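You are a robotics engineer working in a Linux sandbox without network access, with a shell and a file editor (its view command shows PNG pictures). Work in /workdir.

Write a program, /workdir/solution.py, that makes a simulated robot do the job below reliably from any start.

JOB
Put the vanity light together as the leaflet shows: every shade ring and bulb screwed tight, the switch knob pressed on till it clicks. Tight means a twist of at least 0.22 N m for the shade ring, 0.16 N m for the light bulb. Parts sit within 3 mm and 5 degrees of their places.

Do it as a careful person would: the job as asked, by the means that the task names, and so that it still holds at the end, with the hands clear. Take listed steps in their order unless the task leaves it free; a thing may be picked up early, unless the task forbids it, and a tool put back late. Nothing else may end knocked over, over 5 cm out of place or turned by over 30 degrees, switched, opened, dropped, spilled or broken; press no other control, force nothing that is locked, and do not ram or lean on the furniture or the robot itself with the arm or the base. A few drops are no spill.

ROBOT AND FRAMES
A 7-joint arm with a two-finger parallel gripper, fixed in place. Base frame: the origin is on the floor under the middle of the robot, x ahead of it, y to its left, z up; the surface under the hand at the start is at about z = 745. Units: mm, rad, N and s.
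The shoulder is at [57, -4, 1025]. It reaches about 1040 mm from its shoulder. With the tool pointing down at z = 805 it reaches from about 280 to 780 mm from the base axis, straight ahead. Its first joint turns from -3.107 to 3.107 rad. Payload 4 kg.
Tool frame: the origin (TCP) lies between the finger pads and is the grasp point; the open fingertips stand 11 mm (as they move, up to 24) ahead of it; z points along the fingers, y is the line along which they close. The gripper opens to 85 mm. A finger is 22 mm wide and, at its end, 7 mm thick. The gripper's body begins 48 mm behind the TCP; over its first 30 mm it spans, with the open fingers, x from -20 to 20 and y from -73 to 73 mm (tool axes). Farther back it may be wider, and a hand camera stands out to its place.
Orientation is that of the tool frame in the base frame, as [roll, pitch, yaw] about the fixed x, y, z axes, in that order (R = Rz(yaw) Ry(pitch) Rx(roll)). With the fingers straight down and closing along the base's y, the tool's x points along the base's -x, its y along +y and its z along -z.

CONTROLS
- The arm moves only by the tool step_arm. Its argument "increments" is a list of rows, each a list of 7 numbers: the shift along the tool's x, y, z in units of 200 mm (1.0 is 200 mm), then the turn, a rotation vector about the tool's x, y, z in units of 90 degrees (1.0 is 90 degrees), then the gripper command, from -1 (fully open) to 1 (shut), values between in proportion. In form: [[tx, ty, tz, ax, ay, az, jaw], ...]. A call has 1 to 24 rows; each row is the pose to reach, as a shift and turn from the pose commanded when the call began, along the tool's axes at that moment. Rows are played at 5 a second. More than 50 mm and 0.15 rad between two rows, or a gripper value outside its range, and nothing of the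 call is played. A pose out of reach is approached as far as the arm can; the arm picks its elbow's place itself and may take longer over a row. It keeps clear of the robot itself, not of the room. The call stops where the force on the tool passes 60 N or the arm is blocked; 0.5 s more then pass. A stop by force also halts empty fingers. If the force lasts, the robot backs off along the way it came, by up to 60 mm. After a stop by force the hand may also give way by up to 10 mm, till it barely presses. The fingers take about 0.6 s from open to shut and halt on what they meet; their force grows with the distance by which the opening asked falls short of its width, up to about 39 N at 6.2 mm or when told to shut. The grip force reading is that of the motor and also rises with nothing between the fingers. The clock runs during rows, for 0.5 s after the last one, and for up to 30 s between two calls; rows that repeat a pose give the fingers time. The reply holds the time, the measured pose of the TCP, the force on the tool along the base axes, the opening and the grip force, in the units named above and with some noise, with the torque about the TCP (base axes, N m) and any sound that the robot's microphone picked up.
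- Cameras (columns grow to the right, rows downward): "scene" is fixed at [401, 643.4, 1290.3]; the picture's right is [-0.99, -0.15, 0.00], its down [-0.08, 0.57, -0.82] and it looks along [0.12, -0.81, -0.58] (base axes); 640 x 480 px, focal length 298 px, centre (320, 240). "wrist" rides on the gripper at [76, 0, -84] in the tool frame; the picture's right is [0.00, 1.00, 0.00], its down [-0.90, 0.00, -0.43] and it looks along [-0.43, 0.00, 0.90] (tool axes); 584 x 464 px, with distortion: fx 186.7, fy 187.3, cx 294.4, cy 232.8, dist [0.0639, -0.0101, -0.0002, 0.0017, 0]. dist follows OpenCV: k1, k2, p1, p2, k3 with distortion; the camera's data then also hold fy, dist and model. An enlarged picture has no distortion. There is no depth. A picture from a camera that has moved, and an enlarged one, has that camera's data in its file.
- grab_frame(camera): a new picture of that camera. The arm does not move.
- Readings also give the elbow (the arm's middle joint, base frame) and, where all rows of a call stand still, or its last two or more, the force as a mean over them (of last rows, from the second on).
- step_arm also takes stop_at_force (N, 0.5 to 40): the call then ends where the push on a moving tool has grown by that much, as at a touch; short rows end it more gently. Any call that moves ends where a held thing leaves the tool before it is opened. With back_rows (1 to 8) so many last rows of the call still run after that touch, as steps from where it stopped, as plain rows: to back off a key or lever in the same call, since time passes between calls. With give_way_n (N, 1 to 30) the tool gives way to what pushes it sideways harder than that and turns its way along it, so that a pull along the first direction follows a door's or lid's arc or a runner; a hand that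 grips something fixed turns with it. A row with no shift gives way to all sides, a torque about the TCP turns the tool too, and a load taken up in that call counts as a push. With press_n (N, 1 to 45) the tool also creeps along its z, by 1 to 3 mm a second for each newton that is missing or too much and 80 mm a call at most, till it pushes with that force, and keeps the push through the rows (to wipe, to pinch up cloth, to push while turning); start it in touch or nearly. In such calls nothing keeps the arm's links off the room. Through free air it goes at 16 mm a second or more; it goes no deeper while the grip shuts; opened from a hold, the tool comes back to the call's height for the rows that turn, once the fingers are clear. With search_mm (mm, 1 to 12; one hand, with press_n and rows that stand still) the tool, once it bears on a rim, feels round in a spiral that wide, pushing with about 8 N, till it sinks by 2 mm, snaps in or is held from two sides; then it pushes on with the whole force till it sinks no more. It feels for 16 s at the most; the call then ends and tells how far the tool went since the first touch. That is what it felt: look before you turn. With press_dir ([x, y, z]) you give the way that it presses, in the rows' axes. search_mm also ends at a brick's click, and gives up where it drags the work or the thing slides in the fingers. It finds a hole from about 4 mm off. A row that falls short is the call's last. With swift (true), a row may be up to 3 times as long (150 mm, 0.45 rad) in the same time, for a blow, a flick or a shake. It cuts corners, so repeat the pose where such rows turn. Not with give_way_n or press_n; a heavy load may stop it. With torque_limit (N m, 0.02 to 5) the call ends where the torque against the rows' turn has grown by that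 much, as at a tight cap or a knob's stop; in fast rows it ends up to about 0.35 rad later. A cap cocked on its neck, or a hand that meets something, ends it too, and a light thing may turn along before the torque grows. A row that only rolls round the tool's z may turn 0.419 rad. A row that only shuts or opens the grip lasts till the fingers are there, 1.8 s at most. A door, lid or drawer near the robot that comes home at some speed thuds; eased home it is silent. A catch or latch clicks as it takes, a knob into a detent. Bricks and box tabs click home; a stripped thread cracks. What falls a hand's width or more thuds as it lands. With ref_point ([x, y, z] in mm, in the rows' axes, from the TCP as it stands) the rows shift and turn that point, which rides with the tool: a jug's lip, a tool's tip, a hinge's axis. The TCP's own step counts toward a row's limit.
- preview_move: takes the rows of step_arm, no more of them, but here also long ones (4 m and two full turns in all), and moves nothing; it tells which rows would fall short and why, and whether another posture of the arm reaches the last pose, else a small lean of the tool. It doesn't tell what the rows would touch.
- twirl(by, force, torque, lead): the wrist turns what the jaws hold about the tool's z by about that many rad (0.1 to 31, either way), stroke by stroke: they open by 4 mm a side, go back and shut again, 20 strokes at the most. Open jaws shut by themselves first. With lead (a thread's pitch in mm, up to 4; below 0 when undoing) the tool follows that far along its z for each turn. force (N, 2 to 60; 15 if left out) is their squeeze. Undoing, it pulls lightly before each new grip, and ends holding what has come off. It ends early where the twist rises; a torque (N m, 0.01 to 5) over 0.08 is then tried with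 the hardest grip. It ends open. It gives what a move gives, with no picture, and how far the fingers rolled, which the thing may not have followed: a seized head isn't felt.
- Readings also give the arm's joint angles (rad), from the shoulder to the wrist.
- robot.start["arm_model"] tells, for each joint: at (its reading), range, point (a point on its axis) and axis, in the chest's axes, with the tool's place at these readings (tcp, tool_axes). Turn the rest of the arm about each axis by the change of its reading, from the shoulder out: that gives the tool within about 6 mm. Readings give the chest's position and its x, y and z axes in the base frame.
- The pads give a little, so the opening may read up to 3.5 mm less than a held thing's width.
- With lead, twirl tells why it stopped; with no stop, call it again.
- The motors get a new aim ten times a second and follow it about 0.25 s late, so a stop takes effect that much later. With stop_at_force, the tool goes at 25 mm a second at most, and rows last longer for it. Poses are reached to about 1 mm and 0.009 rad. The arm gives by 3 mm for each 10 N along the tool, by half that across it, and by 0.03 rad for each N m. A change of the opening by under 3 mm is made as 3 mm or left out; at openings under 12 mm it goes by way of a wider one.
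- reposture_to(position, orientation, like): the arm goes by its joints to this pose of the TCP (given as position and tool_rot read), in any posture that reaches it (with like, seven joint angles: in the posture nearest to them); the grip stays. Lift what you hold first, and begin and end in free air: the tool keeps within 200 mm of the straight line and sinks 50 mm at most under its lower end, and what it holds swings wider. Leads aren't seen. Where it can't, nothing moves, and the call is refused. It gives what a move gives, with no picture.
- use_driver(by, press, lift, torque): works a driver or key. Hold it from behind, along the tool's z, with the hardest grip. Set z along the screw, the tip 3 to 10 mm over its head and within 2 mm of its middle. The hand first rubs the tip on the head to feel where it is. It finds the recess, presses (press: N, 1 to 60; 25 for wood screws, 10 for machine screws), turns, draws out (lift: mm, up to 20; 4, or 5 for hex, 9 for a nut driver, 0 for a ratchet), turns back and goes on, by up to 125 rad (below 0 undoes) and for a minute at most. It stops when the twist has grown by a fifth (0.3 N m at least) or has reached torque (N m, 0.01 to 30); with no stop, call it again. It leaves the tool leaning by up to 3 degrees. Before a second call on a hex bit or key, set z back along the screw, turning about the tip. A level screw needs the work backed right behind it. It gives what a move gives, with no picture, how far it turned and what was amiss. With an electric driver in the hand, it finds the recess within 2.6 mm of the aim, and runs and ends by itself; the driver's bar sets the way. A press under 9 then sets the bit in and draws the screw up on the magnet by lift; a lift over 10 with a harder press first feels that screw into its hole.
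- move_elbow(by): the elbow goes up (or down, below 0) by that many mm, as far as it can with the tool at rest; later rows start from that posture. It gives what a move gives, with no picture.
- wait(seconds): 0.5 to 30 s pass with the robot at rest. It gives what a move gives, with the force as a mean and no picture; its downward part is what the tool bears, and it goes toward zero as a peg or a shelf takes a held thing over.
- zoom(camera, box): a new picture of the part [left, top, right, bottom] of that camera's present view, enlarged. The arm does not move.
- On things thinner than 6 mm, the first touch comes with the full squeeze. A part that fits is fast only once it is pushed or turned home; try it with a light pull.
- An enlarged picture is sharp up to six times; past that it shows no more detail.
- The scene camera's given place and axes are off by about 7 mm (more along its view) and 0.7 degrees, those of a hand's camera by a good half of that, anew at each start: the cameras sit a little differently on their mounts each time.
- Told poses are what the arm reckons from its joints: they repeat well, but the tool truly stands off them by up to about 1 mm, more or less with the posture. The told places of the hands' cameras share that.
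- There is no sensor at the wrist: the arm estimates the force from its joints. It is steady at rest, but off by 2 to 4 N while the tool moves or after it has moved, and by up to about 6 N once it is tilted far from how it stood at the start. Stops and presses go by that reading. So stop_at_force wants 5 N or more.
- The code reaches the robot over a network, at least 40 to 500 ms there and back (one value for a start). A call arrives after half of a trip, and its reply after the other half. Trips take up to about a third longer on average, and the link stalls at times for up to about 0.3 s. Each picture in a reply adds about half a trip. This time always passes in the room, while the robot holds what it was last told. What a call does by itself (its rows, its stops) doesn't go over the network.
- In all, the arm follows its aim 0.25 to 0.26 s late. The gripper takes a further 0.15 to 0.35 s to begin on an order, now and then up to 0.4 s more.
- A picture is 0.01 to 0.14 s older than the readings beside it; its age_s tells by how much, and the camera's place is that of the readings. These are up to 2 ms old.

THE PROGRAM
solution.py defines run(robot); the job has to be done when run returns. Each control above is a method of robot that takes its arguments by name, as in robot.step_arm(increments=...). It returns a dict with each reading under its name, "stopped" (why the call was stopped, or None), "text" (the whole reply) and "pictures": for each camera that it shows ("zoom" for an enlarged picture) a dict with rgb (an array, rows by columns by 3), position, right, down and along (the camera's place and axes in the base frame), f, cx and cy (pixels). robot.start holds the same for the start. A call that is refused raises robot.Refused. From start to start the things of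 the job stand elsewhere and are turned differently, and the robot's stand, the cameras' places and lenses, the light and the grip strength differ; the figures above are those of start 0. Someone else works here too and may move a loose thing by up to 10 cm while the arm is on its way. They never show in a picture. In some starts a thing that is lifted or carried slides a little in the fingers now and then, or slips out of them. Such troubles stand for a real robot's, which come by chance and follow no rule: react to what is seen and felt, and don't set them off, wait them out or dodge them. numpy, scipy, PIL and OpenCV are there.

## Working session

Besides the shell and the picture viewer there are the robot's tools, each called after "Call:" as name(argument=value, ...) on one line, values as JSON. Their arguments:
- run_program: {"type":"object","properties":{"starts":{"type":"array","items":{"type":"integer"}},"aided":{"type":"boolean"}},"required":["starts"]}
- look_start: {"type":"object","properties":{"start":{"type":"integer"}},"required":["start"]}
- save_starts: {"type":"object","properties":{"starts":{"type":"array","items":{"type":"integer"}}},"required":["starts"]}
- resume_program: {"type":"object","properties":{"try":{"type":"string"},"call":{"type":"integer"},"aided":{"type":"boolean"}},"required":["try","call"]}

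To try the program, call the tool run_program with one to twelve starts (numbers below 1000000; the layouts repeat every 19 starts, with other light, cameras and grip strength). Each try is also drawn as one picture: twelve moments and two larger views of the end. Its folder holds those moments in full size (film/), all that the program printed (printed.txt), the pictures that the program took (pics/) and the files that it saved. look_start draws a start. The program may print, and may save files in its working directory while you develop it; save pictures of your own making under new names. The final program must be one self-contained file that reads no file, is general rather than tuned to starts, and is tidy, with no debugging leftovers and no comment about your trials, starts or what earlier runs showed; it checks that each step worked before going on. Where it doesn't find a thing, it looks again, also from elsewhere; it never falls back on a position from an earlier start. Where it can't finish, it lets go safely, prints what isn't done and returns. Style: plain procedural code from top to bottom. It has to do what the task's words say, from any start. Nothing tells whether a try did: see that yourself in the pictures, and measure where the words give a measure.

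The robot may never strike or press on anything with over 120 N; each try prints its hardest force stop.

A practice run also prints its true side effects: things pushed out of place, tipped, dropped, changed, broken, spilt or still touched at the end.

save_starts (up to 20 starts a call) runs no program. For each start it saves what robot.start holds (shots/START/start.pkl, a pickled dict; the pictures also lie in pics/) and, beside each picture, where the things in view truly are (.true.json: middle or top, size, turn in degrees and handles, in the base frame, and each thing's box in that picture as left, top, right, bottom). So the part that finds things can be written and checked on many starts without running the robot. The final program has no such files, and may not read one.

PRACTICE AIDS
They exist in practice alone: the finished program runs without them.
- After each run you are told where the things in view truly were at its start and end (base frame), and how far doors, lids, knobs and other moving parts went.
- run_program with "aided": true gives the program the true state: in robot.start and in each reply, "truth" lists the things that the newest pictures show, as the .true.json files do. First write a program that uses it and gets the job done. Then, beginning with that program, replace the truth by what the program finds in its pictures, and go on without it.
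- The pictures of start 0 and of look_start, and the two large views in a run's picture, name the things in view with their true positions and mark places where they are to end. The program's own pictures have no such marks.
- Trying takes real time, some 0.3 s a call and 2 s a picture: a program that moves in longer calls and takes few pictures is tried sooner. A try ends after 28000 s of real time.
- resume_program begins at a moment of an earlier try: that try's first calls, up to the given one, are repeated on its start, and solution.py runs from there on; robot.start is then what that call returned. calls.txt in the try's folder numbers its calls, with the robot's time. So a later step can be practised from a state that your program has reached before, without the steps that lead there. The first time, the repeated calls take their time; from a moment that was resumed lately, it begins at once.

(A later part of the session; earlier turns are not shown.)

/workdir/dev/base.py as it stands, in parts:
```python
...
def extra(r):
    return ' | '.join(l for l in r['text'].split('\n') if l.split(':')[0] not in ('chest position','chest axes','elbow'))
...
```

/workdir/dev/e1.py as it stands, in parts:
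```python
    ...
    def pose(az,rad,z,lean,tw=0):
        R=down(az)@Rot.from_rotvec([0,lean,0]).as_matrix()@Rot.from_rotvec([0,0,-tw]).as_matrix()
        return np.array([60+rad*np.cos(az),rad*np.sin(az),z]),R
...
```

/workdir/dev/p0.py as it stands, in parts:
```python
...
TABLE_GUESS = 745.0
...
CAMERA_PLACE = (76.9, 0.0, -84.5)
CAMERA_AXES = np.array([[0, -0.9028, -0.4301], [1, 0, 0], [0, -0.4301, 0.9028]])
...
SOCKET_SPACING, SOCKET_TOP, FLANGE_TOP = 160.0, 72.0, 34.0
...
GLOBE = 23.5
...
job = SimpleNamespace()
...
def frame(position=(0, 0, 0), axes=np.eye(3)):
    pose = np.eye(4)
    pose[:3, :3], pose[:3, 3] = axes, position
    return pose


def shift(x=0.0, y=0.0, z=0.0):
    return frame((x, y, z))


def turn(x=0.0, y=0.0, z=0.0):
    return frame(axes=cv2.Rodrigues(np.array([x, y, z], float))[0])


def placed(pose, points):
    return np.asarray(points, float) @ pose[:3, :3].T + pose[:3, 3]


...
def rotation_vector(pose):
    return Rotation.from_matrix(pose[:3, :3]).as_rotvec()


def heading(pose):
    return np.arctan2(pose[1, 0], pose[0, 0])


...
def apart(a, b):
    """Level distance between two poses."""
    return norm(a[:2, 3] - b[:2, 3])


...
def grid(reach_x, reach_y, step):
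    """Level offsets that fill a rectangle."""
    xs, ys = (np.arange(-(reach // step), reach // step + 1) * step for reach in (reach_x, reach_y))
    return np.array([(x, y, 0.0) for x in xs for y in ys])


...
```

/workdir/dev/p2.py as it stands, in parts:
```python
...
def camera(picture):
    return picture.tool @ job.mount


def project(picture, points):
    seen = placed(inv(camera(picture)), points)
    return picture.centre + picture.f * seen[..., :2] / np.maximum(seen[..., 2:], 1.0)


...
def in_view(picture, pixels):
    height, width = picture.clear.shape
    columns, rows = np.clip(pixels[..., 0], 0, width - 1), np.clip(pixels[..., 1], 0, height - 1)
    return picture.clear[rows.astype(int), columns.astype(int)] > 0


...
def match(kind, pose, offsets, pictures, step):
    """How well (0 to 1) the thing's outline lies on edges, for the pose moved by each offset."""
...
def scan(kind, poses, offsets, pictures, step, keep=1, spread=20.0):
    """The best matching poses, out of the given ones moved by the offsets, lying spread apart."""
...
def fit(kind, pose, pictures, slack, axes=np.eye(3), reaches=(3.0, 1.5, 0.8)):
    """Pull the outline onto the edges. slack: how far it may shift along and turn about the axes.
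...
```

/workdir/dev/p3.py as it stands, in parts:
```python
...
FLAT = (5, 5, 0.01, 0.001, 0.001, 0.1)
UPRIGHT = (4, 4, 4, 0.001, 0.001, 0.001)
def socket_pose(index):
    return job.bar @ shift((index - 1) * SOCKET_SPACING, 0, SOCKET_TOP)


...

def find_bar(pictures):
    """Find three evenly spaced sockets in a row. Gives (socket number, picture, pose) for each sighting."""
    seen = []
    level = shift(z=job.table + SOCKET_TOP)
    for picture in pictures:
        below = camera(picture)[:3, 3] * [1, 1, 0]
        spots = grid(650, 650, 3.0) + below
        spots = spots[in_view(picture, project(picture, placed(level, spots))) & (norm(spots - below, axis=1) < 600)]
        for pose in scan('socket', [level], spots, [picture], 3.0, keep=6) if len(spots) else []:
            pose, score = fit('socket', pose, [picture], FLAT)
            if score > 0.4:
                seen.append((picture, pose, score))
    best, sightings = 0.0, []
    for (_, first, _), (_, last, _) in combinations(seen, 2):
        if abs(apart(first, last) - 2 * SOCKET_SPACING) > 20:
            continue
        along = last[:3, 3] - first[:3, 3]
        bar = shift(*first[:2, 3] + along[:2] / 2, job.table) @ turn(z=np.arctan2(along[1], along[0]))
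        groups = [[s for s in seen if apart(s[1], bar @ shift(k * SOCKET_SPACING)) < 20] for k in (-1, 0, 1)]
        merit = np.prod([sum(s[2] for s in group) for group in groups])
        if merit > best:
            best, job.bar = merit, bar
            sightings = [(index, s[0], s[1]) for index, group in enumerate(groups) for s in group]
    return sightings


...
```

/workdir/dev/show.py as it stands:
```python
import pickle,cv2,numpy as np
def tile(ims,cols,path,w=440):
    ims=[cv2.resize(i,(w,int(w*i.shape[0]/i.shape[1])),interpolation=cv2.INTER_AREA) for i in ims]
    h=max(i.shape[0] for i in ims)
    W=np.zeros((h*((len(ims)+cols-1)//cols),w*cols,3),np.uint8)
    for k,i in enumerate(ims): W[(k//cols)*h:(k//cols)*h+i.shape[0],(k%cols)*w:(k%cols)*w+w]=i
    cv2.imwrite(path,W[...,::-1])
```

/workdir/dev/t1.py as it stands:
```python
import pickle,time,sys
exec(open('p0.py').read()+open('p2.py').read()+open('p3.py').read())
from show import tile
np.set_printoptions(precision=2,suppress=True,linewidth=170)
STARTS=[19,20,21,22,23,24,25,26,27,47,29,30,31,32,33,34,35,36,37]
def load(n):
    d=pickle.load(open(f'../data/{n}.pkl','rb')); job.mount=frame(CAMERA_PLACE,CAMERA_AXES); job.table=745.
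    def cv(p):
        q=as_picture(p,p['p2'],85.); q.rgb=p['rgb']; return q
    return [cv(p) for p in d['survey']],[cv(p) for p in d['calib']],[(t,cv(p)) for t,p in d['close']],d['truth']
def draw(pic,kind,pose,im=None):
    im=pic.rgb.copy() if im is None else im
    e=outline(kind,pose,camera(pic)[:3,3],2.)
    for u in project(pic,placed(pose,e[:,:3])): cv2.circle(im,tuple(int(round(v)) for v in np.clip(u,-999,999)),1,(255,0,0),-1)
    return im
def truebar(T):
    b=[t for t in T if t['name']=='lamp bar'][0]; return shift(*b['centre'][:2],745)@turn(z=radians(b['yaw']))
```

```bash
cd /workdir/dev && cat > t3.py <<'E'
exec(open('t1.py').read())
def cal2(sightings,show):
    told = frame(CAMERA_PLACE, CAMERA_AXES); bar=job.bar.copy(); bar[2,3]=745
    seen = [(index, picture.tool, placed(inv(camera(picture)), pose[:3, 3])) for index, picture, pose in sightings]
    def raw(change):
        job.mount = told @ shift(*change[:3]) @ turn(*change[3:6] / 500)
        job.bar = bar @ shift(*change[6:8]) @ turn(z=change[8] / 300)
        out=[]
        for index, tool, point in seen:
            e = placed(inv(tool @ job.mount), socket_pose(index)[:3, 3])
            out.append([*(e * point[2] / e[2] - point)[:2],e[2]-point[2],point[2]])
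        return np.array(out)
    def f(c):
        r=raw(c); return np.r_[c[:6]/4,(r[:,:2]/(.2+r[:,3:]/600)).ravel(),r[:,2]*(r[:,3]<300)/1.5]
    x=least_squares(f,np.zeros(9)).x; r=raw(x)
    if show: print(r.T)
    return np.sqrt((r[:,:2]**2).mean())
for n in (19,31,33,34):
    sv,cal,cl,T=load(n); B=truebar(T)
    s=find_bar(sv); cal2(s,0)
    k=min(range(3),key=lambda i:apart(socket_pose(i),B@shift(160))); sc=[]
    for p in cal:
        q=scan('socket',[socket_pose(k)],grid(12,12,1.5),[p],1.5)[0]; q,c=fit('socket',q,[p],UPRIGHT); s.append((k,p,q)); sc.append(c)
    r=cal2(s,1); m=inv(frame(CAMERA_PLACE,CAMERA_AXES))@job.mount
    print(n,np.array(sc),'res %.2f'%r,'bar',(inv(B)@job.bar)[:3,3],'mount',m[:3,3],np.degrees(rotation_vector(m)))
E
python3 t3.py
```

```text
[[  1.31  -0.37  -0.07   0.05  -0.58   0.67   0.29  -1.49  -0.57   0.35   0.16  -0.18  -0.03]
 [ -1.35  -0.41   0.73  -0.88  -0.71   0.08  -1.29   0.24  -1.05  -0.13   0.36   1.     0.3 ]
 [ -5.15  -1.76  -0.98  -3.59  -2.14  -2.67  -5.32  -0.71  -2.66  -4.1   -3.28  -2.43  -3.55]
 [429.98 447.66 294.31 433.88 424.56 318.02 420.   307.9  430.13 185.67 185.82 248.59 185.01]]
19 [0.85 0.84 0.98 0.86] res 0.72 bar [0.38 0.3  0.  ] mount [-3.62  0.46  9.75] [ 1.7   0.75 -0.23]
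[[  0.84  -1.38  -1.51   0.19   0.45  -3.86   4.17  -0.78   0.33   0.17   0.75  -0.02]
 [  1.2    1.76   1.36  -1.76   1.26   0.64  -1.49   0.02  -0.07   0.04  -3.04   0.16]
 [ -3.7   -6.68  -6.72  -3.86  -8.16  -6.    -4.37  -9.83  -3.84  -3.68  -5.13  -3.77]
 [346.62 317.52 297.86 423.97 309.37 420.66 433.76 444.79 181.93 180.49 244.4  180.54]]
31 [0.86 0.85 0.98 0.88] res 1.60 bar [0.89 0.37 0.  ] mount [-0.69 -2.66 12.89] [-2.47 -0.42  0.27]
[[ -2.24   1.13   0.67  -0.39   0.85   0.21  -0.22   1.18  -0.28  -0.     0.04   0.16]
 [  0.05   0.08   2.25  -1.46   1.79   0.81   1.29   0.45   0.01  -0.61  -0.59  -0.3 ]
 [  1.92   1.34   3.12   0.49   2.54   3.91   1.94   2.68   3.54   3.86   3.76   4.08]
 [340.32 324.98 435.76 305.88 445.37 431.62 454.99 455.88 196.01 195.44 258.55 195.31]]
33 [0.9  0.86 0.91 0.88] res 0.98 bar [0.01 0.19 0.  ] mount [ 2.62  2.14 -8.66] [-0.58 -0.08 -0.6 ]
[[ -0.81   0.44   0.88  -1.25  -0.93  -1.02   0.89   0.45   0.35  -0.27   0.25   0.23]
 [  0.29  -0.21   1.88  -0.08  -2.89   1.64  -0.72   3.17   0.03  -0.19  -0.74  -0.06]
 [  3.43   3.02   2.66   2.97   3.85   3.19   2.5    2.39   1.55   1.93   3.1    1.71]
 [330.93 329.22 432.9  309.51 440.05 449.04 295.8  447.7  198.18 198.02 259.61 196.18]]
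34 [0.91 0.9  0.75 0.94] res 1.16 bar [ 0.75 -0.8   0.  ] mount [-3.01  2.09 -8.4 ] [-0.43  0.12  0.22]
```

```bash
cd /workdir/dev && cat > t3.py <<'E'
exec(open('t1.py').read())
def cal2(sightings,show,extra):
    told = frame(CAMERA_PLACE, CAMERA_AXES); bar=job.bar.copy(); bar[2,3]=745
    def raw(change):
        m = told @ shift(*change[:3]) @ turn(*change[3:6] / 500)
        job.bar = bar @ shift(*change[6:8],change[13]*extra[3]) @ turn(z=change[8] / 300)
        out=[]
        for index, tool, point in sightings:
            e = placed(inv(tool @ m), socket_pose(index)[:3, 3])
            k=1+change[9]/400*extra[0]; xy=e[:2]/e[2]; xy=xy*k*(1+extra[2]*change[12]/400*(xy@xy))+change[10:12]/400*extra[1]
            out.append([*(xy*point[2] - point[:2]),e[2]/k-point[2],point[2]])
        return np.array(out)
    def f(c):
        r=raw(c); return np.r_[c[:6]/4,c[9:]/8,(r[:,:2]/(.2+r[:,3:]/1000)).ravel(),r[:,2]*(r[:,3]<280)/1.]
    x=least_squares(f,np.zeros(14)).x; r=raw(x)
    if show: print(r.T)
    return np.sqrt((r[:,:2]**2).mean()),x,told @ shift(*x[:3]) @ turn(*x[3:6] / 500)
SS={}
for n in STARTS:
    sv,cal,cl,T=load(n); B=truebar(T)
    cf=lambda i,p,q:(i,p.tool,placed(inv(camera(p)),q[:3,3]))
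    s=[cf(*a) for a in find_bar(sv)]; job.mount=cal2(s,0,(0,0,0,0))[2]
    k=min(range(3),key=lambda i:apart(socket_pose(i),B@shift(160))); sc=[]
    for p in cal:
        q=scan('socket',[socket_pose(k)],grid(12,12,1.5),[p],1.5)[0]; q,c=fit('socket',q,[p],UPRIGHT); s.append(cf(k,p,q)); sc.append(c)
    rs=[cal2(s,0,e)[0] for e in ((0,0,0,0),(1,0,0,0),(1,1,0,0),(1,0,1,0))]
    r,x,_=cal2(s,0,(1,0,0,1))
    print(n,np.array(rs),'%.2f'%r,'bar',(inv(B)@job.bar)[:3,3],'mount',x[:3],np.degrees(x[3:6]/500),'f %.2f%%'%(x[9]/4))
E
python3 t3.py
```

```text
19 [0.3  0.27 0.22 0.22] 0.25 bar [0.12 0.03 0.81] mount [-2.72 -2.32  4.29] [ 0.51  0.47 -0.1 ] f 0.22%
20 [0.38 0.36 0.28 0.35] 0.36 bar [-0.4  -0.07 -0.17] mount [-2.17  4.88 -4.49] [ 0.29  0.08 -0.05] f 0.24%
21 [0.99 0.91 0.72 0.77] 0.79 bar [ 0.   -1.74  3.42] mount [ 2.16  6.42 -3.4 ] [0.07 0.38 0.54] f 0.90%
22 [2.64 2.63 2.53 2.62] 2.41 bar [ 1.06  0.29 -6.26] mount [-2.58 -1.21 10.52] [-0.15  0.32  0.31] f -2.35%
23 [0.24 0.24 0.15 0.23] 0.23 bar [0.65 0.95 0.25] mount [-0.78 -0.22 -3.34] [0.08 0.41 0.24] f 0.08%
24 [0.87 0.87 0.86 0.87] 0.86 bar [-0.49 -0.14 -0.72] mount [ 1.29  1.52 -0.37] [ 0.04 -0.18 -0.41] f 0.16%
25 [3.02 2.95 2.95 2.94] 2.95 bar [-1.18 -2.81  1.19] mount [ 0.16 -0.56  1.99] [-0.2   0.45  0.07] f -1.99%
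26 [0.15 0.15 0.13 0.13] 0.14 bar [ 0.5  -0.23  0.33] mount [-1.31 -0.89 -4.32] [-0.3   0.34  0.09] f -0.12%
27 [0.52 0.43 0.29 0.39] 0.35 bar [-0.03  0.15  1.38] mount [-0.16  4.26 -1.74] [0.36 0.44 0.68] f 1.07%
47 [3.76 3.72 3.33 3.41] 3.42 bar [-14.83  -6.36  10.35] mount [-21.38  13.94  -3.53] [ 1.87  0.76 -1.13] f 0.41%
29 [0.23 0.22 0.15 0.19] 0.20 bar [ 0.77 -0.16  0.6 ] mount [-1.27 -1.9   0.71] [-0.27  0.15 -0.  ] f 0.18%
30 [2.28 2.27 2.24 2.22] 2.23 bar [ 0.86 -2.07 -2.66] mount [-3.11  1.67  0.54] [-0.03  0.78  0.07] f -0.19%
31 [0.31 0.31 0.3  0.31] 0.28 bar [ 0.83 -0.22  1.07] mount [-1.76  4.65  8.68] [-0.47 -0.05  0.3 ] f 0.13%
32 [2.91 2.91 2.85 2.89] 2.88 bar [-0.49 -3.95  3.64] mount [ 0.99  3.29 -2.18] [-0.56  0.16 -0.06] f -0.85%
33 [0.33 0.34 0.18 0.27] 0.27 bar [ 0.12 -0.07  0.99] mount [ 2.55  3.15 -5.37] [-0.16 -0.11 -0.32] f -0.08%
34 [0.96 0.96 0.92 0.94] 0.92 bar [ 0.66 -0.14 -2.05] mount [-3.33  2.39 -4.9 ] [0.02 0.23 0.17] f 0.26%
35 [1.22 1.22 1.16 1.22] 1.10 bar [-0.05  0.35 -3.14] mount [ 0.43 -0.01  3.14] [-0.48  0.39  0.27] f -0.47%
36 [0.24 0.24 0.22 0.22] 0.23 bar [ 0.21 -0.63  0.22] mount [ 3.76 -4.89 -3.76] [ 0.27  0.28 -0.06] f -0.46%
37 [0.96 0.92 0.72 0.88] 0.89 bar [ 0.14 -0.47  1.76] mount [-0.49  1.41 -1.63] [ 0.22 -0.02 -0.2 ] f 0.99%
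```

```bash
cd /workdir/dev && cat > t3.py <<'E'
exec(open('t1.py').read())
def cal2(sightings,show,extra):
    told = frame(CAMERA_PLACE, CAMERA_AXES); bar=job.bar.copy(); bar[2,3]=745
    def raw(change):
        m = told @ shift(*change[:3]) @ turn(*change[3:6] / 500)
        job.bar = bar @ shift(*change[6:8],change[13]*extra[3]) @ turn(z=change[8] / 300)
        out=[]
        for index, tool, point in sightings:
            e = placed(inv(tool @ m), socket_pose(index)[:3, 3])
            k=1+change[9]/400*extra[0]; xy=e[:2]/e[2]; xy=xy*k*(1+extra[2]*change[12]/400*(xy@xy))+change[10:12]/400*extra[1]
            out.append([*(xy*point[2] - point[:2]),e[2]/k-point[2],point[2]])
        return np.array(out)
    def f(c):
        r=raw(c); e=np.r_[(r[:,:2]/(.15+r[:,3:]/2000)).ravel(),r[:,2]*(r[:,3]<280)/.7]
        return np.r_[c[:6]/4,c[9:]/8,np.sign(e)*np.sqrt(4*np.log1p(e*e/4))]
    x=least_squares(f,np.zeros(14)).x; r=raw(x)
    if show: print(r.T)
    return (f(x)**2).sum(),x,told @ shift(*x[:3]) @ turn(*x[3:6] / 500)
SS={}
for n in STARTS:
    sv,cal,cl,T=load(n); B=truebar(T)
    cf=lambda i,p,q:(i,p.tool,placed(inv(camera(p)),q[:3,3]))
    s=[cf(*a) for a in find_bar(sv)]; job.mount=cal2(s,0,(0,0,0,0))[2]
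    k=min(range(3),key=lambda i:apart(socket_pose(i),B@shift(160))); sc=[]
    for p in cal:
        q=scan('socket',[socket_pose(k)],grid(12,12,1.5),[p],1.5)[0]; q,c=fit('socket',q,[p],UPRIGHT); s.append(cf(k,p,q)); sc.append(c)
    rs=[cal2(s,0,e)[0] for e in ((0,0,0,0),(1,0,0,0),(1,1,0,0),(1,0,1,0),(1,1,1,0))]
    r,x,_=cal2(s,n in(47,25),(1,1,0,1))
    print(n,np.round(rs).astype(int),'%.0f'%r,'bar',(inv(B)@job.bar)[:3,3],'mount',x[:3],np.degrees(x[3:6]/500),'f,cx,cy %',x[9:12]/4)
E
python3 t3.py
```

```text
19 [22 21 16 14 14] 16 bar [ 0.2   0.06 -0.26] mount [-3.   -3.32  5.4 ] [ 0.58  0.43 -0.09] f,cx,cy % [ 0.2  -0.2  -0.41]
20 [28 26 20 26 20] 20 bar [-0.32  0.16 -0.27] mount [-2.85  5.   -4.9 ] [ 0.28 -0.16 -0.08] f,cx,cy % [ 0.42 -0.74  0.09]
21 [31 30 26 28 26] 26 bar [ 0.01 -0.45 -0.04] mount [1.63 3.7  1.74] [-0.08  0.37  0.55] f,cx,cy % [ 0.19 -0.28 -0.34]
22 [68 68 63 66 63] 63 bar [ 0.45 -0.84 -0.56] mount [-0.06  1.58  1.56] [-0.07 -0.38 -0.08] f,cx,cy % [ 0.14 -0.27  0.39]
23 [15 14  8 13  8] 8 bar [ 0.76  1.16 -0.72] mount [-1.39 -1.04 -2.16] [0.18 0.17 0.21] f,cx,cy % [-0.06 -0.71 -0.39]
24 [27 26 25 24 24] 25 bar [-0.49  0.03 -0.45] mount [ 1.22  1.12 -0.65] [ 0.12 -0.19 -0.42] f,cx,cy % [ 0.15 -0.05 -0.4 ]
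[[ -0.01  -0.06   0.16  -0.21  -0.05   0.06   0.19  14.73   0.13  -0.05  -0.17  -0.03]
 [ -0.05  -0.05   0.11  -0.2    0.07   0.29  -0.11 -11.1   -0.05  -0.07   0.08   0.05]
 [  0.05   0.8    1.66   2.03   1.55   1.06   2.46   4.79  -0.05  -0.45   1.08  -0.05]
 [303.68 438.03 293.5  442.44 451.02 459.6  453.71 451.37 191.57 192.55 254.92 192.16]]
25 [58 58 52 51 51] 51 bar [-1.14 -0.59  0.66] mount [ 0.33 -0.24 -1.32] [0.05 0.24 0.29] f,cx,cy % [-0.2  -0.16 -0.2 ]
26 [7 7 6 7 6] 6 bar [ 0.51 -0.3  -0.65] mount [-1.45 -1.84 -3.63] [-0.21  0.29  0.08] f,cx,cy % [-0.03 -0.14 -0.42]
27 [24 24 20 22 17] 19 bar [ 0.08  0.16 -0.66] mount [-0.74  2.21  1.4 ] [0.44 0.4  0.69] f,cx,cy % [ 0.56 -0.33 -0.74]
[[-18.16  -0.29  -0.37   0.04   0.44   0.27  -0.01   0.16  -0.12  -5.6 ]
 [-10.4    0.04  -0.36  -0.03   0.2    0.17   0.55  15.37  -0.1   -0.22]
 [ -6.06  -4.12  -4.8   -4.47  -4.11  -5.09   0.73  -4.27   0.37 -11.37]
 [298.31 441.63 446.59 453.52 460.42 457.46 183.37 192.02 249.97 198.53]]
47 [177 171 123 107 106] 134 bar [-0.39  1.99  1.87] mount [-0.13 -0.43  1.55] [ 0.21 -0.13 -0.03] f,cx,cy % [ 0.39 -0.32  0.13]
29 [10 10  6  8  6] 6 bar [ 0.85 -0.07  0.55] mount [-1.68 -1.92  0.67] [-0.28 -0.01 -0.01] f,cx,cy % [ 0.22 -0.46  0.02]
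30 [104 104 101  96  89] 101 bar [-0.25  0.33 -0.11] mount [-0.63  0.84 -0.08] [ 0.23  0.03 -0.17] f,cx,cy % [ 0.11 -0.16 -0.34]
31 [25 25 23 24 23] 21 bar [ 0.86 -0.16  1.35] mount [-1.87  4.93  8.74] [-0.55 -0.08  0.29] f,cx,cy % [-0.04 -0.1   0.22]
32 [85 85 83 84 83] 82 bar [-0.52 -0.4  -1.22] mount [1.2  0.59 0.97] [-0.37  0.02  0.07] f,cx,cy % [-0.01 -0.07 -0.68]
33 [21 21  9 16  9] 9 bar [ 0.2   0.1  -0.53] mount [ 1.98  1.7  -3.97] [ 0.01 -0.28 -0.32] f,cx,cy % [-0.   -0.55 -0.68]
34 [36 35 34 34 34] 33 bar [ 0.64 -0.24 -0.59] mount [-3.15  2.92 -6.31] [-0.05  0.23  0.13] f,cx,cy % [0.22 0.05 0.08]
35 [49 49 46 49 46] 45 bar [-0.33 -0.21 -0.64] mount [1.78 0.11 0.74] [-0.54  0.31  0.16] f,cx,cy % [-0.24  0.42 -0.23]
36 [17 15 14 15 12] 14 bar [ 0.32 -0.59  0.21] mount [ 3.48 -4.78 -3.74] [ 0.27  0.2  -0.06] f,cx,cy % [-0.48 -0.26  0.02]
37 [53 51 47 51 47] 46 bar [-0.17 -0.45 -1.19] mount [ 0.6  -1.53  3.13] [ 0.43  0.32 -0.07] f,cx,cy % [ 0.26  1.14 -1.2 ]
```

```bash
cd /workdir/dev && python3 - <<'E'
s=open('p3.py').read()
a=s.index("def find_bar")
s=s[:a]+'''def sighting(index, picture, pose):
    """A socket's number, the tool's pose, and the socket's place in the camera's own frame."""
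    return index, picture.tool, placed(inv(camera(picture)), pose[:3, 3])


def find_bar(pictures):
    """Find three evenly spaced sockets in a row, set the bar's pose by them and give their sightings."""
    seen = []
    level = shift(z=job.table + SOCKET_TOP)
    for picture in pictures:
        spots = grid(650, 650, 3.0)
        spots = spots[norm(spots, axis=1) < 650] + camera(picture)[:3, 3] * [1, 1, 0]
        spots = spots[in_view(picture, project(picture, placed(level, spots)))]
        for pose in scan('socket', [level], spots, [picture], 3.0, keep=6, spread=35):
            pose, score = fit('socket', pose, [picture], FLAT)
            if score > 0.45:
                seen.append((picture, pose, score))
    best, sightings = 0.0, []
    for (_, first, _), (_, last, _) in combinations(seen, 2):
        along = last[:3, 3] - first[:3, 3]
        if abs(norm(along) - 2 * SOCKET_SPACING) > 20:
            continue
        bar = shift(*first[:2, 3] + along[:2] / 2, job.table) @ turn(z=np.arctan2(along[1], along[0]))
        groups = [[s for s in seen if apart(s[1], bar @ shift(k * SOCKET_SPACING)) < 18] for k in (-1, 0, 1)]
        merit = np.prod([sum(s[2] ** 2 for s in group) for group in groups])
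        if merit > best:
            best, job.bar = merit, bar
            sightings = [sighting(index, *s[:2]) for index, group in enumerate(groups) for s in group]
    return sightings


def calibrate(sightings):
    """Work out from sightings of the sockets where the camera sits on the hand, and where the bar is."""
    told, bar = frame(CAMERA_PLACE, CAMERA_AXES), shift(z=TABLE_GUESS - job.bar[2, 3]) @ job.bar

    def misses(change):
        job.mount = told @ shift(*change[:3]) @ turn(*change[3:6] / 500)
        job.bar = bar @ shift(*change[6:9]) @ turn(z=change[9] / 300)
        errors = []
        for index, tool, point in sightings:
            expected = placed(inv(tool @ job.mount), socket_pose(index)[:3, 3])
            errors.extend((expected * point[2] / expected[2] - point)[:2] / (0.15 + point[2] / 2000))
            errors.append((expected[2] - point[2]) * (point[2] < 280))
        return np.r_[change[:6] / 4, change[8] / 2, 2 * np.arcsinh(np.array(errors) / 2)]

    misses(least_squares(misses, np.zeros(10), loss='soft_l1', f_scale=2).x)
    job.table = job.bar[2, 3]


def lying(yaw, height, pitch):
    return shift(z=job.table + height) @ turn(z=yaw) @ turn(y=pitch)


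def resting_poses(kind):
    """The ways in which a thing can rest at the origin of the table."""
    round_trip = np.arange(24) * pi / 12
    if kind == 'shade':
        return [lying(yaw, 0, 0) for yaw in np.arange(8) * pi / 24]
    if kind == 'holder':
        return [lying(yaw, 0, 0) for yaw in np.arange(24) * pi / 24]
    if kind == 'bulb':
        return [lying(yaw, GLOBE, radians(78)) for yaw in round_trip]
    return [lying(0, {'knob': 11, 'ring': 15, 'globe': GLOBE}[kind], 0)]
'''
open('p3.py','w').write(s)
E
cat > t2.py <<'E'
exec(open('t1.py').read())
C={}
for n in STARTS:
    sv,cal,cl,T=load(n); B=truebar(T)
    s=find_bar(sv); calibrate(s); e0=(inv(B)@job.bar)[:3,3]
    k=min(range(3),key=lambda i:apart(socket_pose(i),B@shift(160))); sc=[]
    for p in cal:
        q=scan('socket',[socket_pose(k)],grid(12,12,1.5),[p],1.5)[0]; q,c=fit('socket',q,[p],UPRIGHT); s.append(sighting(k,p,q)); sc.append(c)
    calibrate(s); m=inv(frame(CAMERA_PLACE,CAMERA_AXES))@job.mount
    print(n,len(s),e0,'%.2f'%min(sc),'bar',(inv(B)@job.bar)[:3,3],'%.1f'%np.degrees(heading(inv(B)@job.bar)),'mount',m[:3,3],np.degrees(rotation_vector(m)))
    if k==0: job.bar=job.bar@turn(z=pi)
    C[n]=(job.mount,job.bar)
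pickle.dump(C,open('../data/cal.pkl','wb'))
E
python3 t2.py
cat > t4.py <<'E'
exec(open('t1.py').read())
C=pickle.load(open('../data/cal.pkl','rb'))
NM={'shade':'glass shade','ring':'shade ring','knob':'switch knob','globe':'light bulb','holder':'bulb holder'}
for kind,step in [(a.split(':')[0],float(a.split(':')[1])) for a in sys.argv[1:]]:
  for n in STARTS:
    sv,cal,cl,T=load(n); job.mount,job.bar=C[n]; job.table=job.bar[2,3]
    tr=[t for t in T if t['name']==NM[kind] and not (kind=='globe' and t['tilt']<10)]
    t0=time.time()
    spots=grid(650,400,step); spots=spots[(np.abs(spots[:,0])>290)|(np.abs(spots[:,1])>70)]; spots=placed(job.bar,spots)*[1,1,0]
    out=[]
    for q in scan(kind,resting_poses(kind),spots,sv,step,keep=len(tr)+4,spread=40):
        q,s=fit(kind,q,sv,FLAT,reaches=(5,3,1.5)); d=min(norm(q[:2,3]-t['centre'][:2]) for t in tr); out.append((match(kind,q,np.zeros((1,3)),sv,2.)[0],s,abs(d-17.7*(kind=='globe')),*(inv(job.bar)@q)[:2,3]))
    out=np.array(out); ok=out[:,2]<4; f=out[~ok]; f=f[f[:,1].argmax()] if len(f) else 0
    print(kind,n,'%.1fs'%(time.time()-t0),ok.astype(int),'' if ok.sum()==len(tr) else 'MISS','true',out[ok,:2].min(0) if ok.any() else '','err %.1f'%out[ok,2].max() if ok.any() else '','false',f)
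E
python3 t4.py ring:3 knob:3
```

```text
19 13 [-0.53  1.02 -0.04] 0.84 bar [0.18 0.13 0.81] -179.9 mount [-2.83 -2.31  4.96] [ 0.52  0.5  -0.08]
20 12 [-2.84 -0.72  0.22] 0.84 bar [-0.38  0.04 -0.28] 180.0 mount [-2.1   4.79 -3.81] [ 0.28  0.05 -0.04]
21 12 [-0.8  -0.43  0.53] 0.86 bar [-0.06 -0.47  0.73] 179.9 mount [1.86 4.39 1.44] [-0.17  0.46  0.55]
22 13 [-0.55 -1.02 -0.53] 0.86 bar [ 0.4  -0.81 -1.02] 179.9 mount [0.21 0.89 2.63] [ 0.04 -0.31 -0.04]
23 11 [-0.81  0.75  0.14] 0.87 bar [0.67 0.99 0.26] 179.7 mount [-0.82 -0.21 -3.14] [0.08 0.42 0.24]
24 13 [-1.16 -0.01  0.36] 0.85 bar [-0.48  0.02  0.4 ] -180.0 mount [ 1.21  1.96 -1.12] [ 0.03 -0.16 -0.41]
25 11 [-1.24 -1.01  0.67] 0.87 bar [-1.18 -0.65  1.03] -179.5 mount [ 0.51  0.21 -2.43] [0.   0.29 0.29]
26 11 [-1.25 -0.74  0.5 ] 0.85 bar [ 0.5  -0.28  0.3 ] -180.0 mount [-1.33 -0.92 -4.74] [-0.31  0.34  0.09]
27 12 [ 0.14 -0.39  1.06] 0.86 bar [0.04 0.09 0.3 ] -179.7 mount [-0.51  3.18  1.34] [0.18 0.53 0.67]
47 10 [-12.79  -3.8   10.77] 0.19 bar [-1.15 -2.75  1.33] -179.9 mount [-0.21  4.33  5.2 ] [ 0.41 -0.13 -0.23]
29 11 [-0.75 -0.22  0.65] 0.86 bar [ 0.77 -0.17  0.53] 0.0 mount [-1.29 -2.02  1.24] [-0.29  0.15 -0.  ]
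30 13 [-0.45  0.06  0.7 ] 0.86 bar [-0.28  0.36  0.64] 179.9 mount [-0.45  1.59 -0.59] [ 0.16  0.08 -0.18]
31 11 [-0.31 -0.53  0.63] 0.86 bar [ 0.87 -0.13  0.86] -180.0 mount [-1.87  4.58  9.02] [-0.48 -0.02  0.3 ]
32 13 [-0.78 -0.78  0.31] 0.87 bar [-0.54 -0.33  0.31] 179.9 mount [ 1.26  2.13 -0.68] [-0.51  0.04  0.08]
33 12 [-0.94 -0.06  1.08] 0.86 bar [ 0.1  -0.08  1.1 ] -179.9 mount [ 2.59  3.26 -5.69] [-0.15 -0.11 -0.33]
34 12 [ 0.45 -0.26 -0.13] 0.86 bar [ 0.65 -0.24 -0.65] -180.0 mount [-3.17  2.76 -5.51] [-0.03  0.21  0.12]
35 13 [ 0.22  0.38 -0.23] 0.86 bar [-0.26 -0.14 -0.27] -180.0 mount [ 1.3   0.64 -0.38] [-0.58  0.2   0.14]
36 12 [-0.33 -1.88  0.23] 0.87 bar [ 0.25 -0.63  0.17] -179.9 mount [ 3.76 -4.74 -5.03] [ 0.29  0.28 -0.06]
37 12 [ 2.37 -0.71  1.56] 0.83 bar [-0.15 -0.35  0.91] -180.0 mount [-0.04  0.16  1.8 ] [ 0.01 -0.12 -0.2 ]
ring 19 2.5s [1 1 1 0 0 0 0]  true [0.71 0.77] err 0.7 false [  0.55   0.37 421.65 143.84 213.02]
ring 20 2.5s [1 1 1 0 0 0 0]  true [0.76 0.84] err 1.0 false [   0.63    0.37  187.02  225.07 -208.32]
ring 21 2.4s [1 1 1 0 0 0 0]  true [0.74 0.82] err 0.3 false [   0.57    0.37  165.28   61.28 -106.74]
ring 22 2.4s [1 1 1 0 0 0 0]  true [0.83 0.87] err 0.4 false [  0.51   0.36 421.05  -3.65 301.19]
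ring 23 2.4s [1 1 1 0 0 0 0]  true [0.75 0.79] err 0.7 false [   0.3     0.34  454.96 -174.08  256.55]
ring 24 2.2s [1 1 1 0 0 0 0]  true [0.73 0.76] err 1.0 false [   0.59    0.35  138.53  261.09 -224.66]
ring 25 2.3s [1 1 1 0 0 0 0]  true [0.8  0.86] err 0.8 false [   0.58    0.37  102.28 -162.59 -247.48]
ring 26 2.3s [1 1 1 0 0 0 0]  true [0.77 0.8 ] err 1.0 false [   0.53    0.38   93.28  -45.19 -116.81]
ring 27 2.3s [1 1 1 0 0 0 0]  true [0.79 0.88] err 0.7 false [  0.61   0.42 175.05 126.27 -96.04]
ring 47 2.3s [1 1 1 0 0 0 0]  true [0.76 0.8 ] err 2.3 false [  0.38   0.5  466.75  45.01 234.88]
ring 29 2.2s [1 1 1 0 0 0 0]  true [0.8  0.84] err 0.9 false [  0.53   0.4  369.68  -8.83 253.61]
ring 30 2.3s [1 1 1 0 0 0 0]  true [0.79 0.85] err 0.7 false [  0.55   0.38 349.93 361.89  68.36]
ring 31 2.4s [1 1 1 0 0 0 0]  true [0.75 0.76] err 2.0 false [  0.31   0.34 513.73 -76.4  369.09]
ring 32 2.4s [1 1 1 0 0 0 0]  true [0.71 0.8 ] err 0.3 false [  0.42   0.4  215.25 -56.93 280.35]
ring 33 2.5s [1 1 1 0 0 0 0]  true [0.79 0.86] err 1.0 false [  0.5    0.42 393.25 -17.62 240.1 ]
ring 34 2.5s [1 1 1 0 0 0 0]  true [0.73 0.75] err 1.3 false [  0.57   0.45 414.05 -32.28 278.92]
ring 35 2.5s [1 1 1 0 0 0 0]  true [0.79 0.87] err 0.5 false [  0.33   0.42 530.91 -89.44 398.69]
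ring 36 2.4s [1 1 1 0 0 0 0]  true [0.8  0.82] err 0.6 false [   0.52    0.4   120.11 -189.43 -200.4 ]
ring 37 2.3s [1 1 1 0 0 0 0]  true [0.78 0.84] err 0.9 false [   0.65    0.39  164.87  108.94 -131.87]
knob 19 1.5s [1 0 0 0 0]  true [0.83 0.67] err 1.1 false [  0.62   0.49 326.77 161.12 227.02]
knob 20 1.5s [1 0 0 0 0]  true [0.83 0.72] err 1.2 false [  0.35   0.46 393.57 -26.98 254.3 ]
knob 21 1.5s [1 0 0 0 0]  true [0.87 0.77] err 0.8 false [  0.67   0.62  78.84 341.82   4.17]
knob 22 1.6s [1 0 0 0 0]  true [0.85 0.69] err 0.9 false [  0.48   0.55 354.39 -46.34 336.14]
knob 23 1.7s [1 0 0 0 0]  true [0.81 0.55] err 1.7 false [   0.48    0.49  483.04   28.92 -229.81]
knob 24 1.5s [1 0 0 0 0]  true [0.85 0.68] err 1.1 false [  0.35   0.57 479.89 -17.29 338.76]
knob 25 1.5s [1 0 0 0 0]  true [0.86 0.85] err 0.6 false [  0.36   0.57 466.53 -26.93 291.56]
knob 26 1.5s [1 0 0 0 0]  true [0.8  0.64] err 0.8 false [  0.35   0.48 177.19 -88.9  250.05]
knob 27 1.5s [1 0 0 0 0]  true [0.85 0.83] err 0.8 false [   0.56    0.44  603.86 -129.22 -257.25]
knob 47 1.4s [1 0 0 0 0]  true [0.86 0.74] err 1.3 false [  0.35   0.56 432.02   9.11 265.99]
knob 29 1.4s [1 0 0 0 0]  true [0.85 0.72] err 0.3 false [  0.63   0.5  496.08  38.94 259.64]
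knob 30 1.4s [1 0 0 0 0]  true [0.84 0.65] err 0.6 false [  0.31   0.35 256.3   60.51 271.74]
knob 31 1.4s [1 0 0 0 0]  true [0.82 0.6 ] err 0.8 false [  0.32   0.53 489.04  46.08 389.17]
knob 32 1.4s [1 0 0 0 0]  true [0.84 0.84] err 0.9 false [   0.42    0.55  428.93 -124.36  355.02]
knob 33 1.4s [1 0 0 0 0]  true [0.83 0.64] err 0.6 false [  0.59   0.51 463.31 -10.62 252.18]
knob 34 1.4s [1 0 0 0 0]  true [0.86 0.71] err 0.6 false [   0.37    0.53  559.73 -104.93  338.71]
knob 35 1.5s [1 0 0 0 0]  true [0.85 0.76] err 0.7 false [  0.64   0.4  474.08 -18.2  215.8 ]
knob 36 1.4s [1 0 0 0 0]  true [0.84 0.64] err 1.3 false [  0.57   0.43 557.18 -59.97 233.22]
knob 37 1.3s [1 0 0 0 0]  true [0.86 0.74] err 1.6 false [  0.57   0.54 497.99 -50.26 284.58]
```

```bash
cd /workdir/dev && python3 t4.py globe:3 shade:4 holder:6 | awk '{k=$1; if ($0 ~ /MISS/ || NR%4==0) print}' ; cat > t5.py <<'E'
exec(open('t1.py').read())
sv,cal,cl,T=load(47); B=truebar(T)
for i,tool,pt in find_bar(sv): print(i,placed(inv(B)@tool@job.mount,pt),tool[:3,3])
tile([sv[i].rgb for i in (4,5,6,7)],2,'../v/m.png',584)
E
python3 t5.py
```

```text
globe 22 1.6s [0 0 0 1 1 1 0]  true [0.64 0.73] err 0.5 false [   0.82    0.79  332.83 -308.64 -204.76]
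globe 26 1.7s [0 0 0 1 0 1 0] MISS true [0.61 0.67] err 0.3 false [   0.75    0.77   78.75  -35.8  -210.06]
globe 30 1.5s [0 0 0 1 1 0]  true [0.55 0.63] err 0.2 false [   0.76    0.85  109.38  163.62 -220.1 ]
globe 33 1.6s [0 0 0 1 0 0] MISS true [0.66 0.73] err 0.5 false [   0.77    0.84  379.16 -189.91 -201.92]
globe 34 1.6s [0 0 0 1 1 0]  true [0.6  0.69] err 0.4 false [   0.72    0.75  319.71   54.94 -231.71]
shade 19 8.2s [1 1 1 0 0 0 0]  true [0.74 0.67] err 0.9 false [  0.26   0.18 341.64 -29.37 232.5 ]
shade 23 7.8s [1 1 1 0 0 0 0]  true [0.66 0.64] err 1.4 false [  0.26   0.19 363.59 -89.24 246.42]
shade 27 8.1s [1 1 1 0 0 0 0]  true [0.78 0.72] err 1.4 false [  0.28   0.22 447.94  -0.01 259.88]
shade 31 8.0s [1 1 1 0 0 0 0]  true [0.58 0.6 ] err 3.0 false [  0.27   0.23 395.03  70.1  181.38]
shade 35 8.4s [1 1 1 0 0 0 0]  true [0.64 0.7 ] err 1.0 false [  0.29   0.24 462.75  31.35 204.32]
holder 20 6.9s [1 0 0 0 0]  true [0.83 0.99] err 0.2 false [   0.56    0.64   75.07   55.35 -155.35]
holder 24 7.5s [1 0 0 0 0]  true [0.75 0.89] err 0.7 false [   0.43    0.49   74.05  231.2  -137.7 ]
holder 47 6.5s [1 0 0 0 0]  true [0.85 0.96] err 1.5 false [   0.57    0.63   75.99   32.06 -184.4 ]
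holder 32 7.4s [1 0 0 0 0]  true [0.87 1.  ] err 0.1 false [   0.53    0.6    75.14   55.53 -148.6 ]
holder 36 8.6s [1 0 0 0 0]  true [0.82 0.97] err 0.5 false [   0.5     0.6    74.8    46.07 -201.73]
0 [169.46  -9.38  72.  ] [ 424.1 -111.6 1129.1]
0 [156.93   1.25  72.  ] [ 518.7 -140.8 1129.9]
0 [161.61   0.54  72.  ] [ 521.2  132.8 1129.7]
1 [-0.55  0.45 72.  ] [ 521.2  132.8 1129.7]
2 [-162.4     0.26   72.  ] [ 521.2  132.8 1129.7]
2 [-158.16    2.47   72.  ] [ 376.   361.6 1130. ]
```

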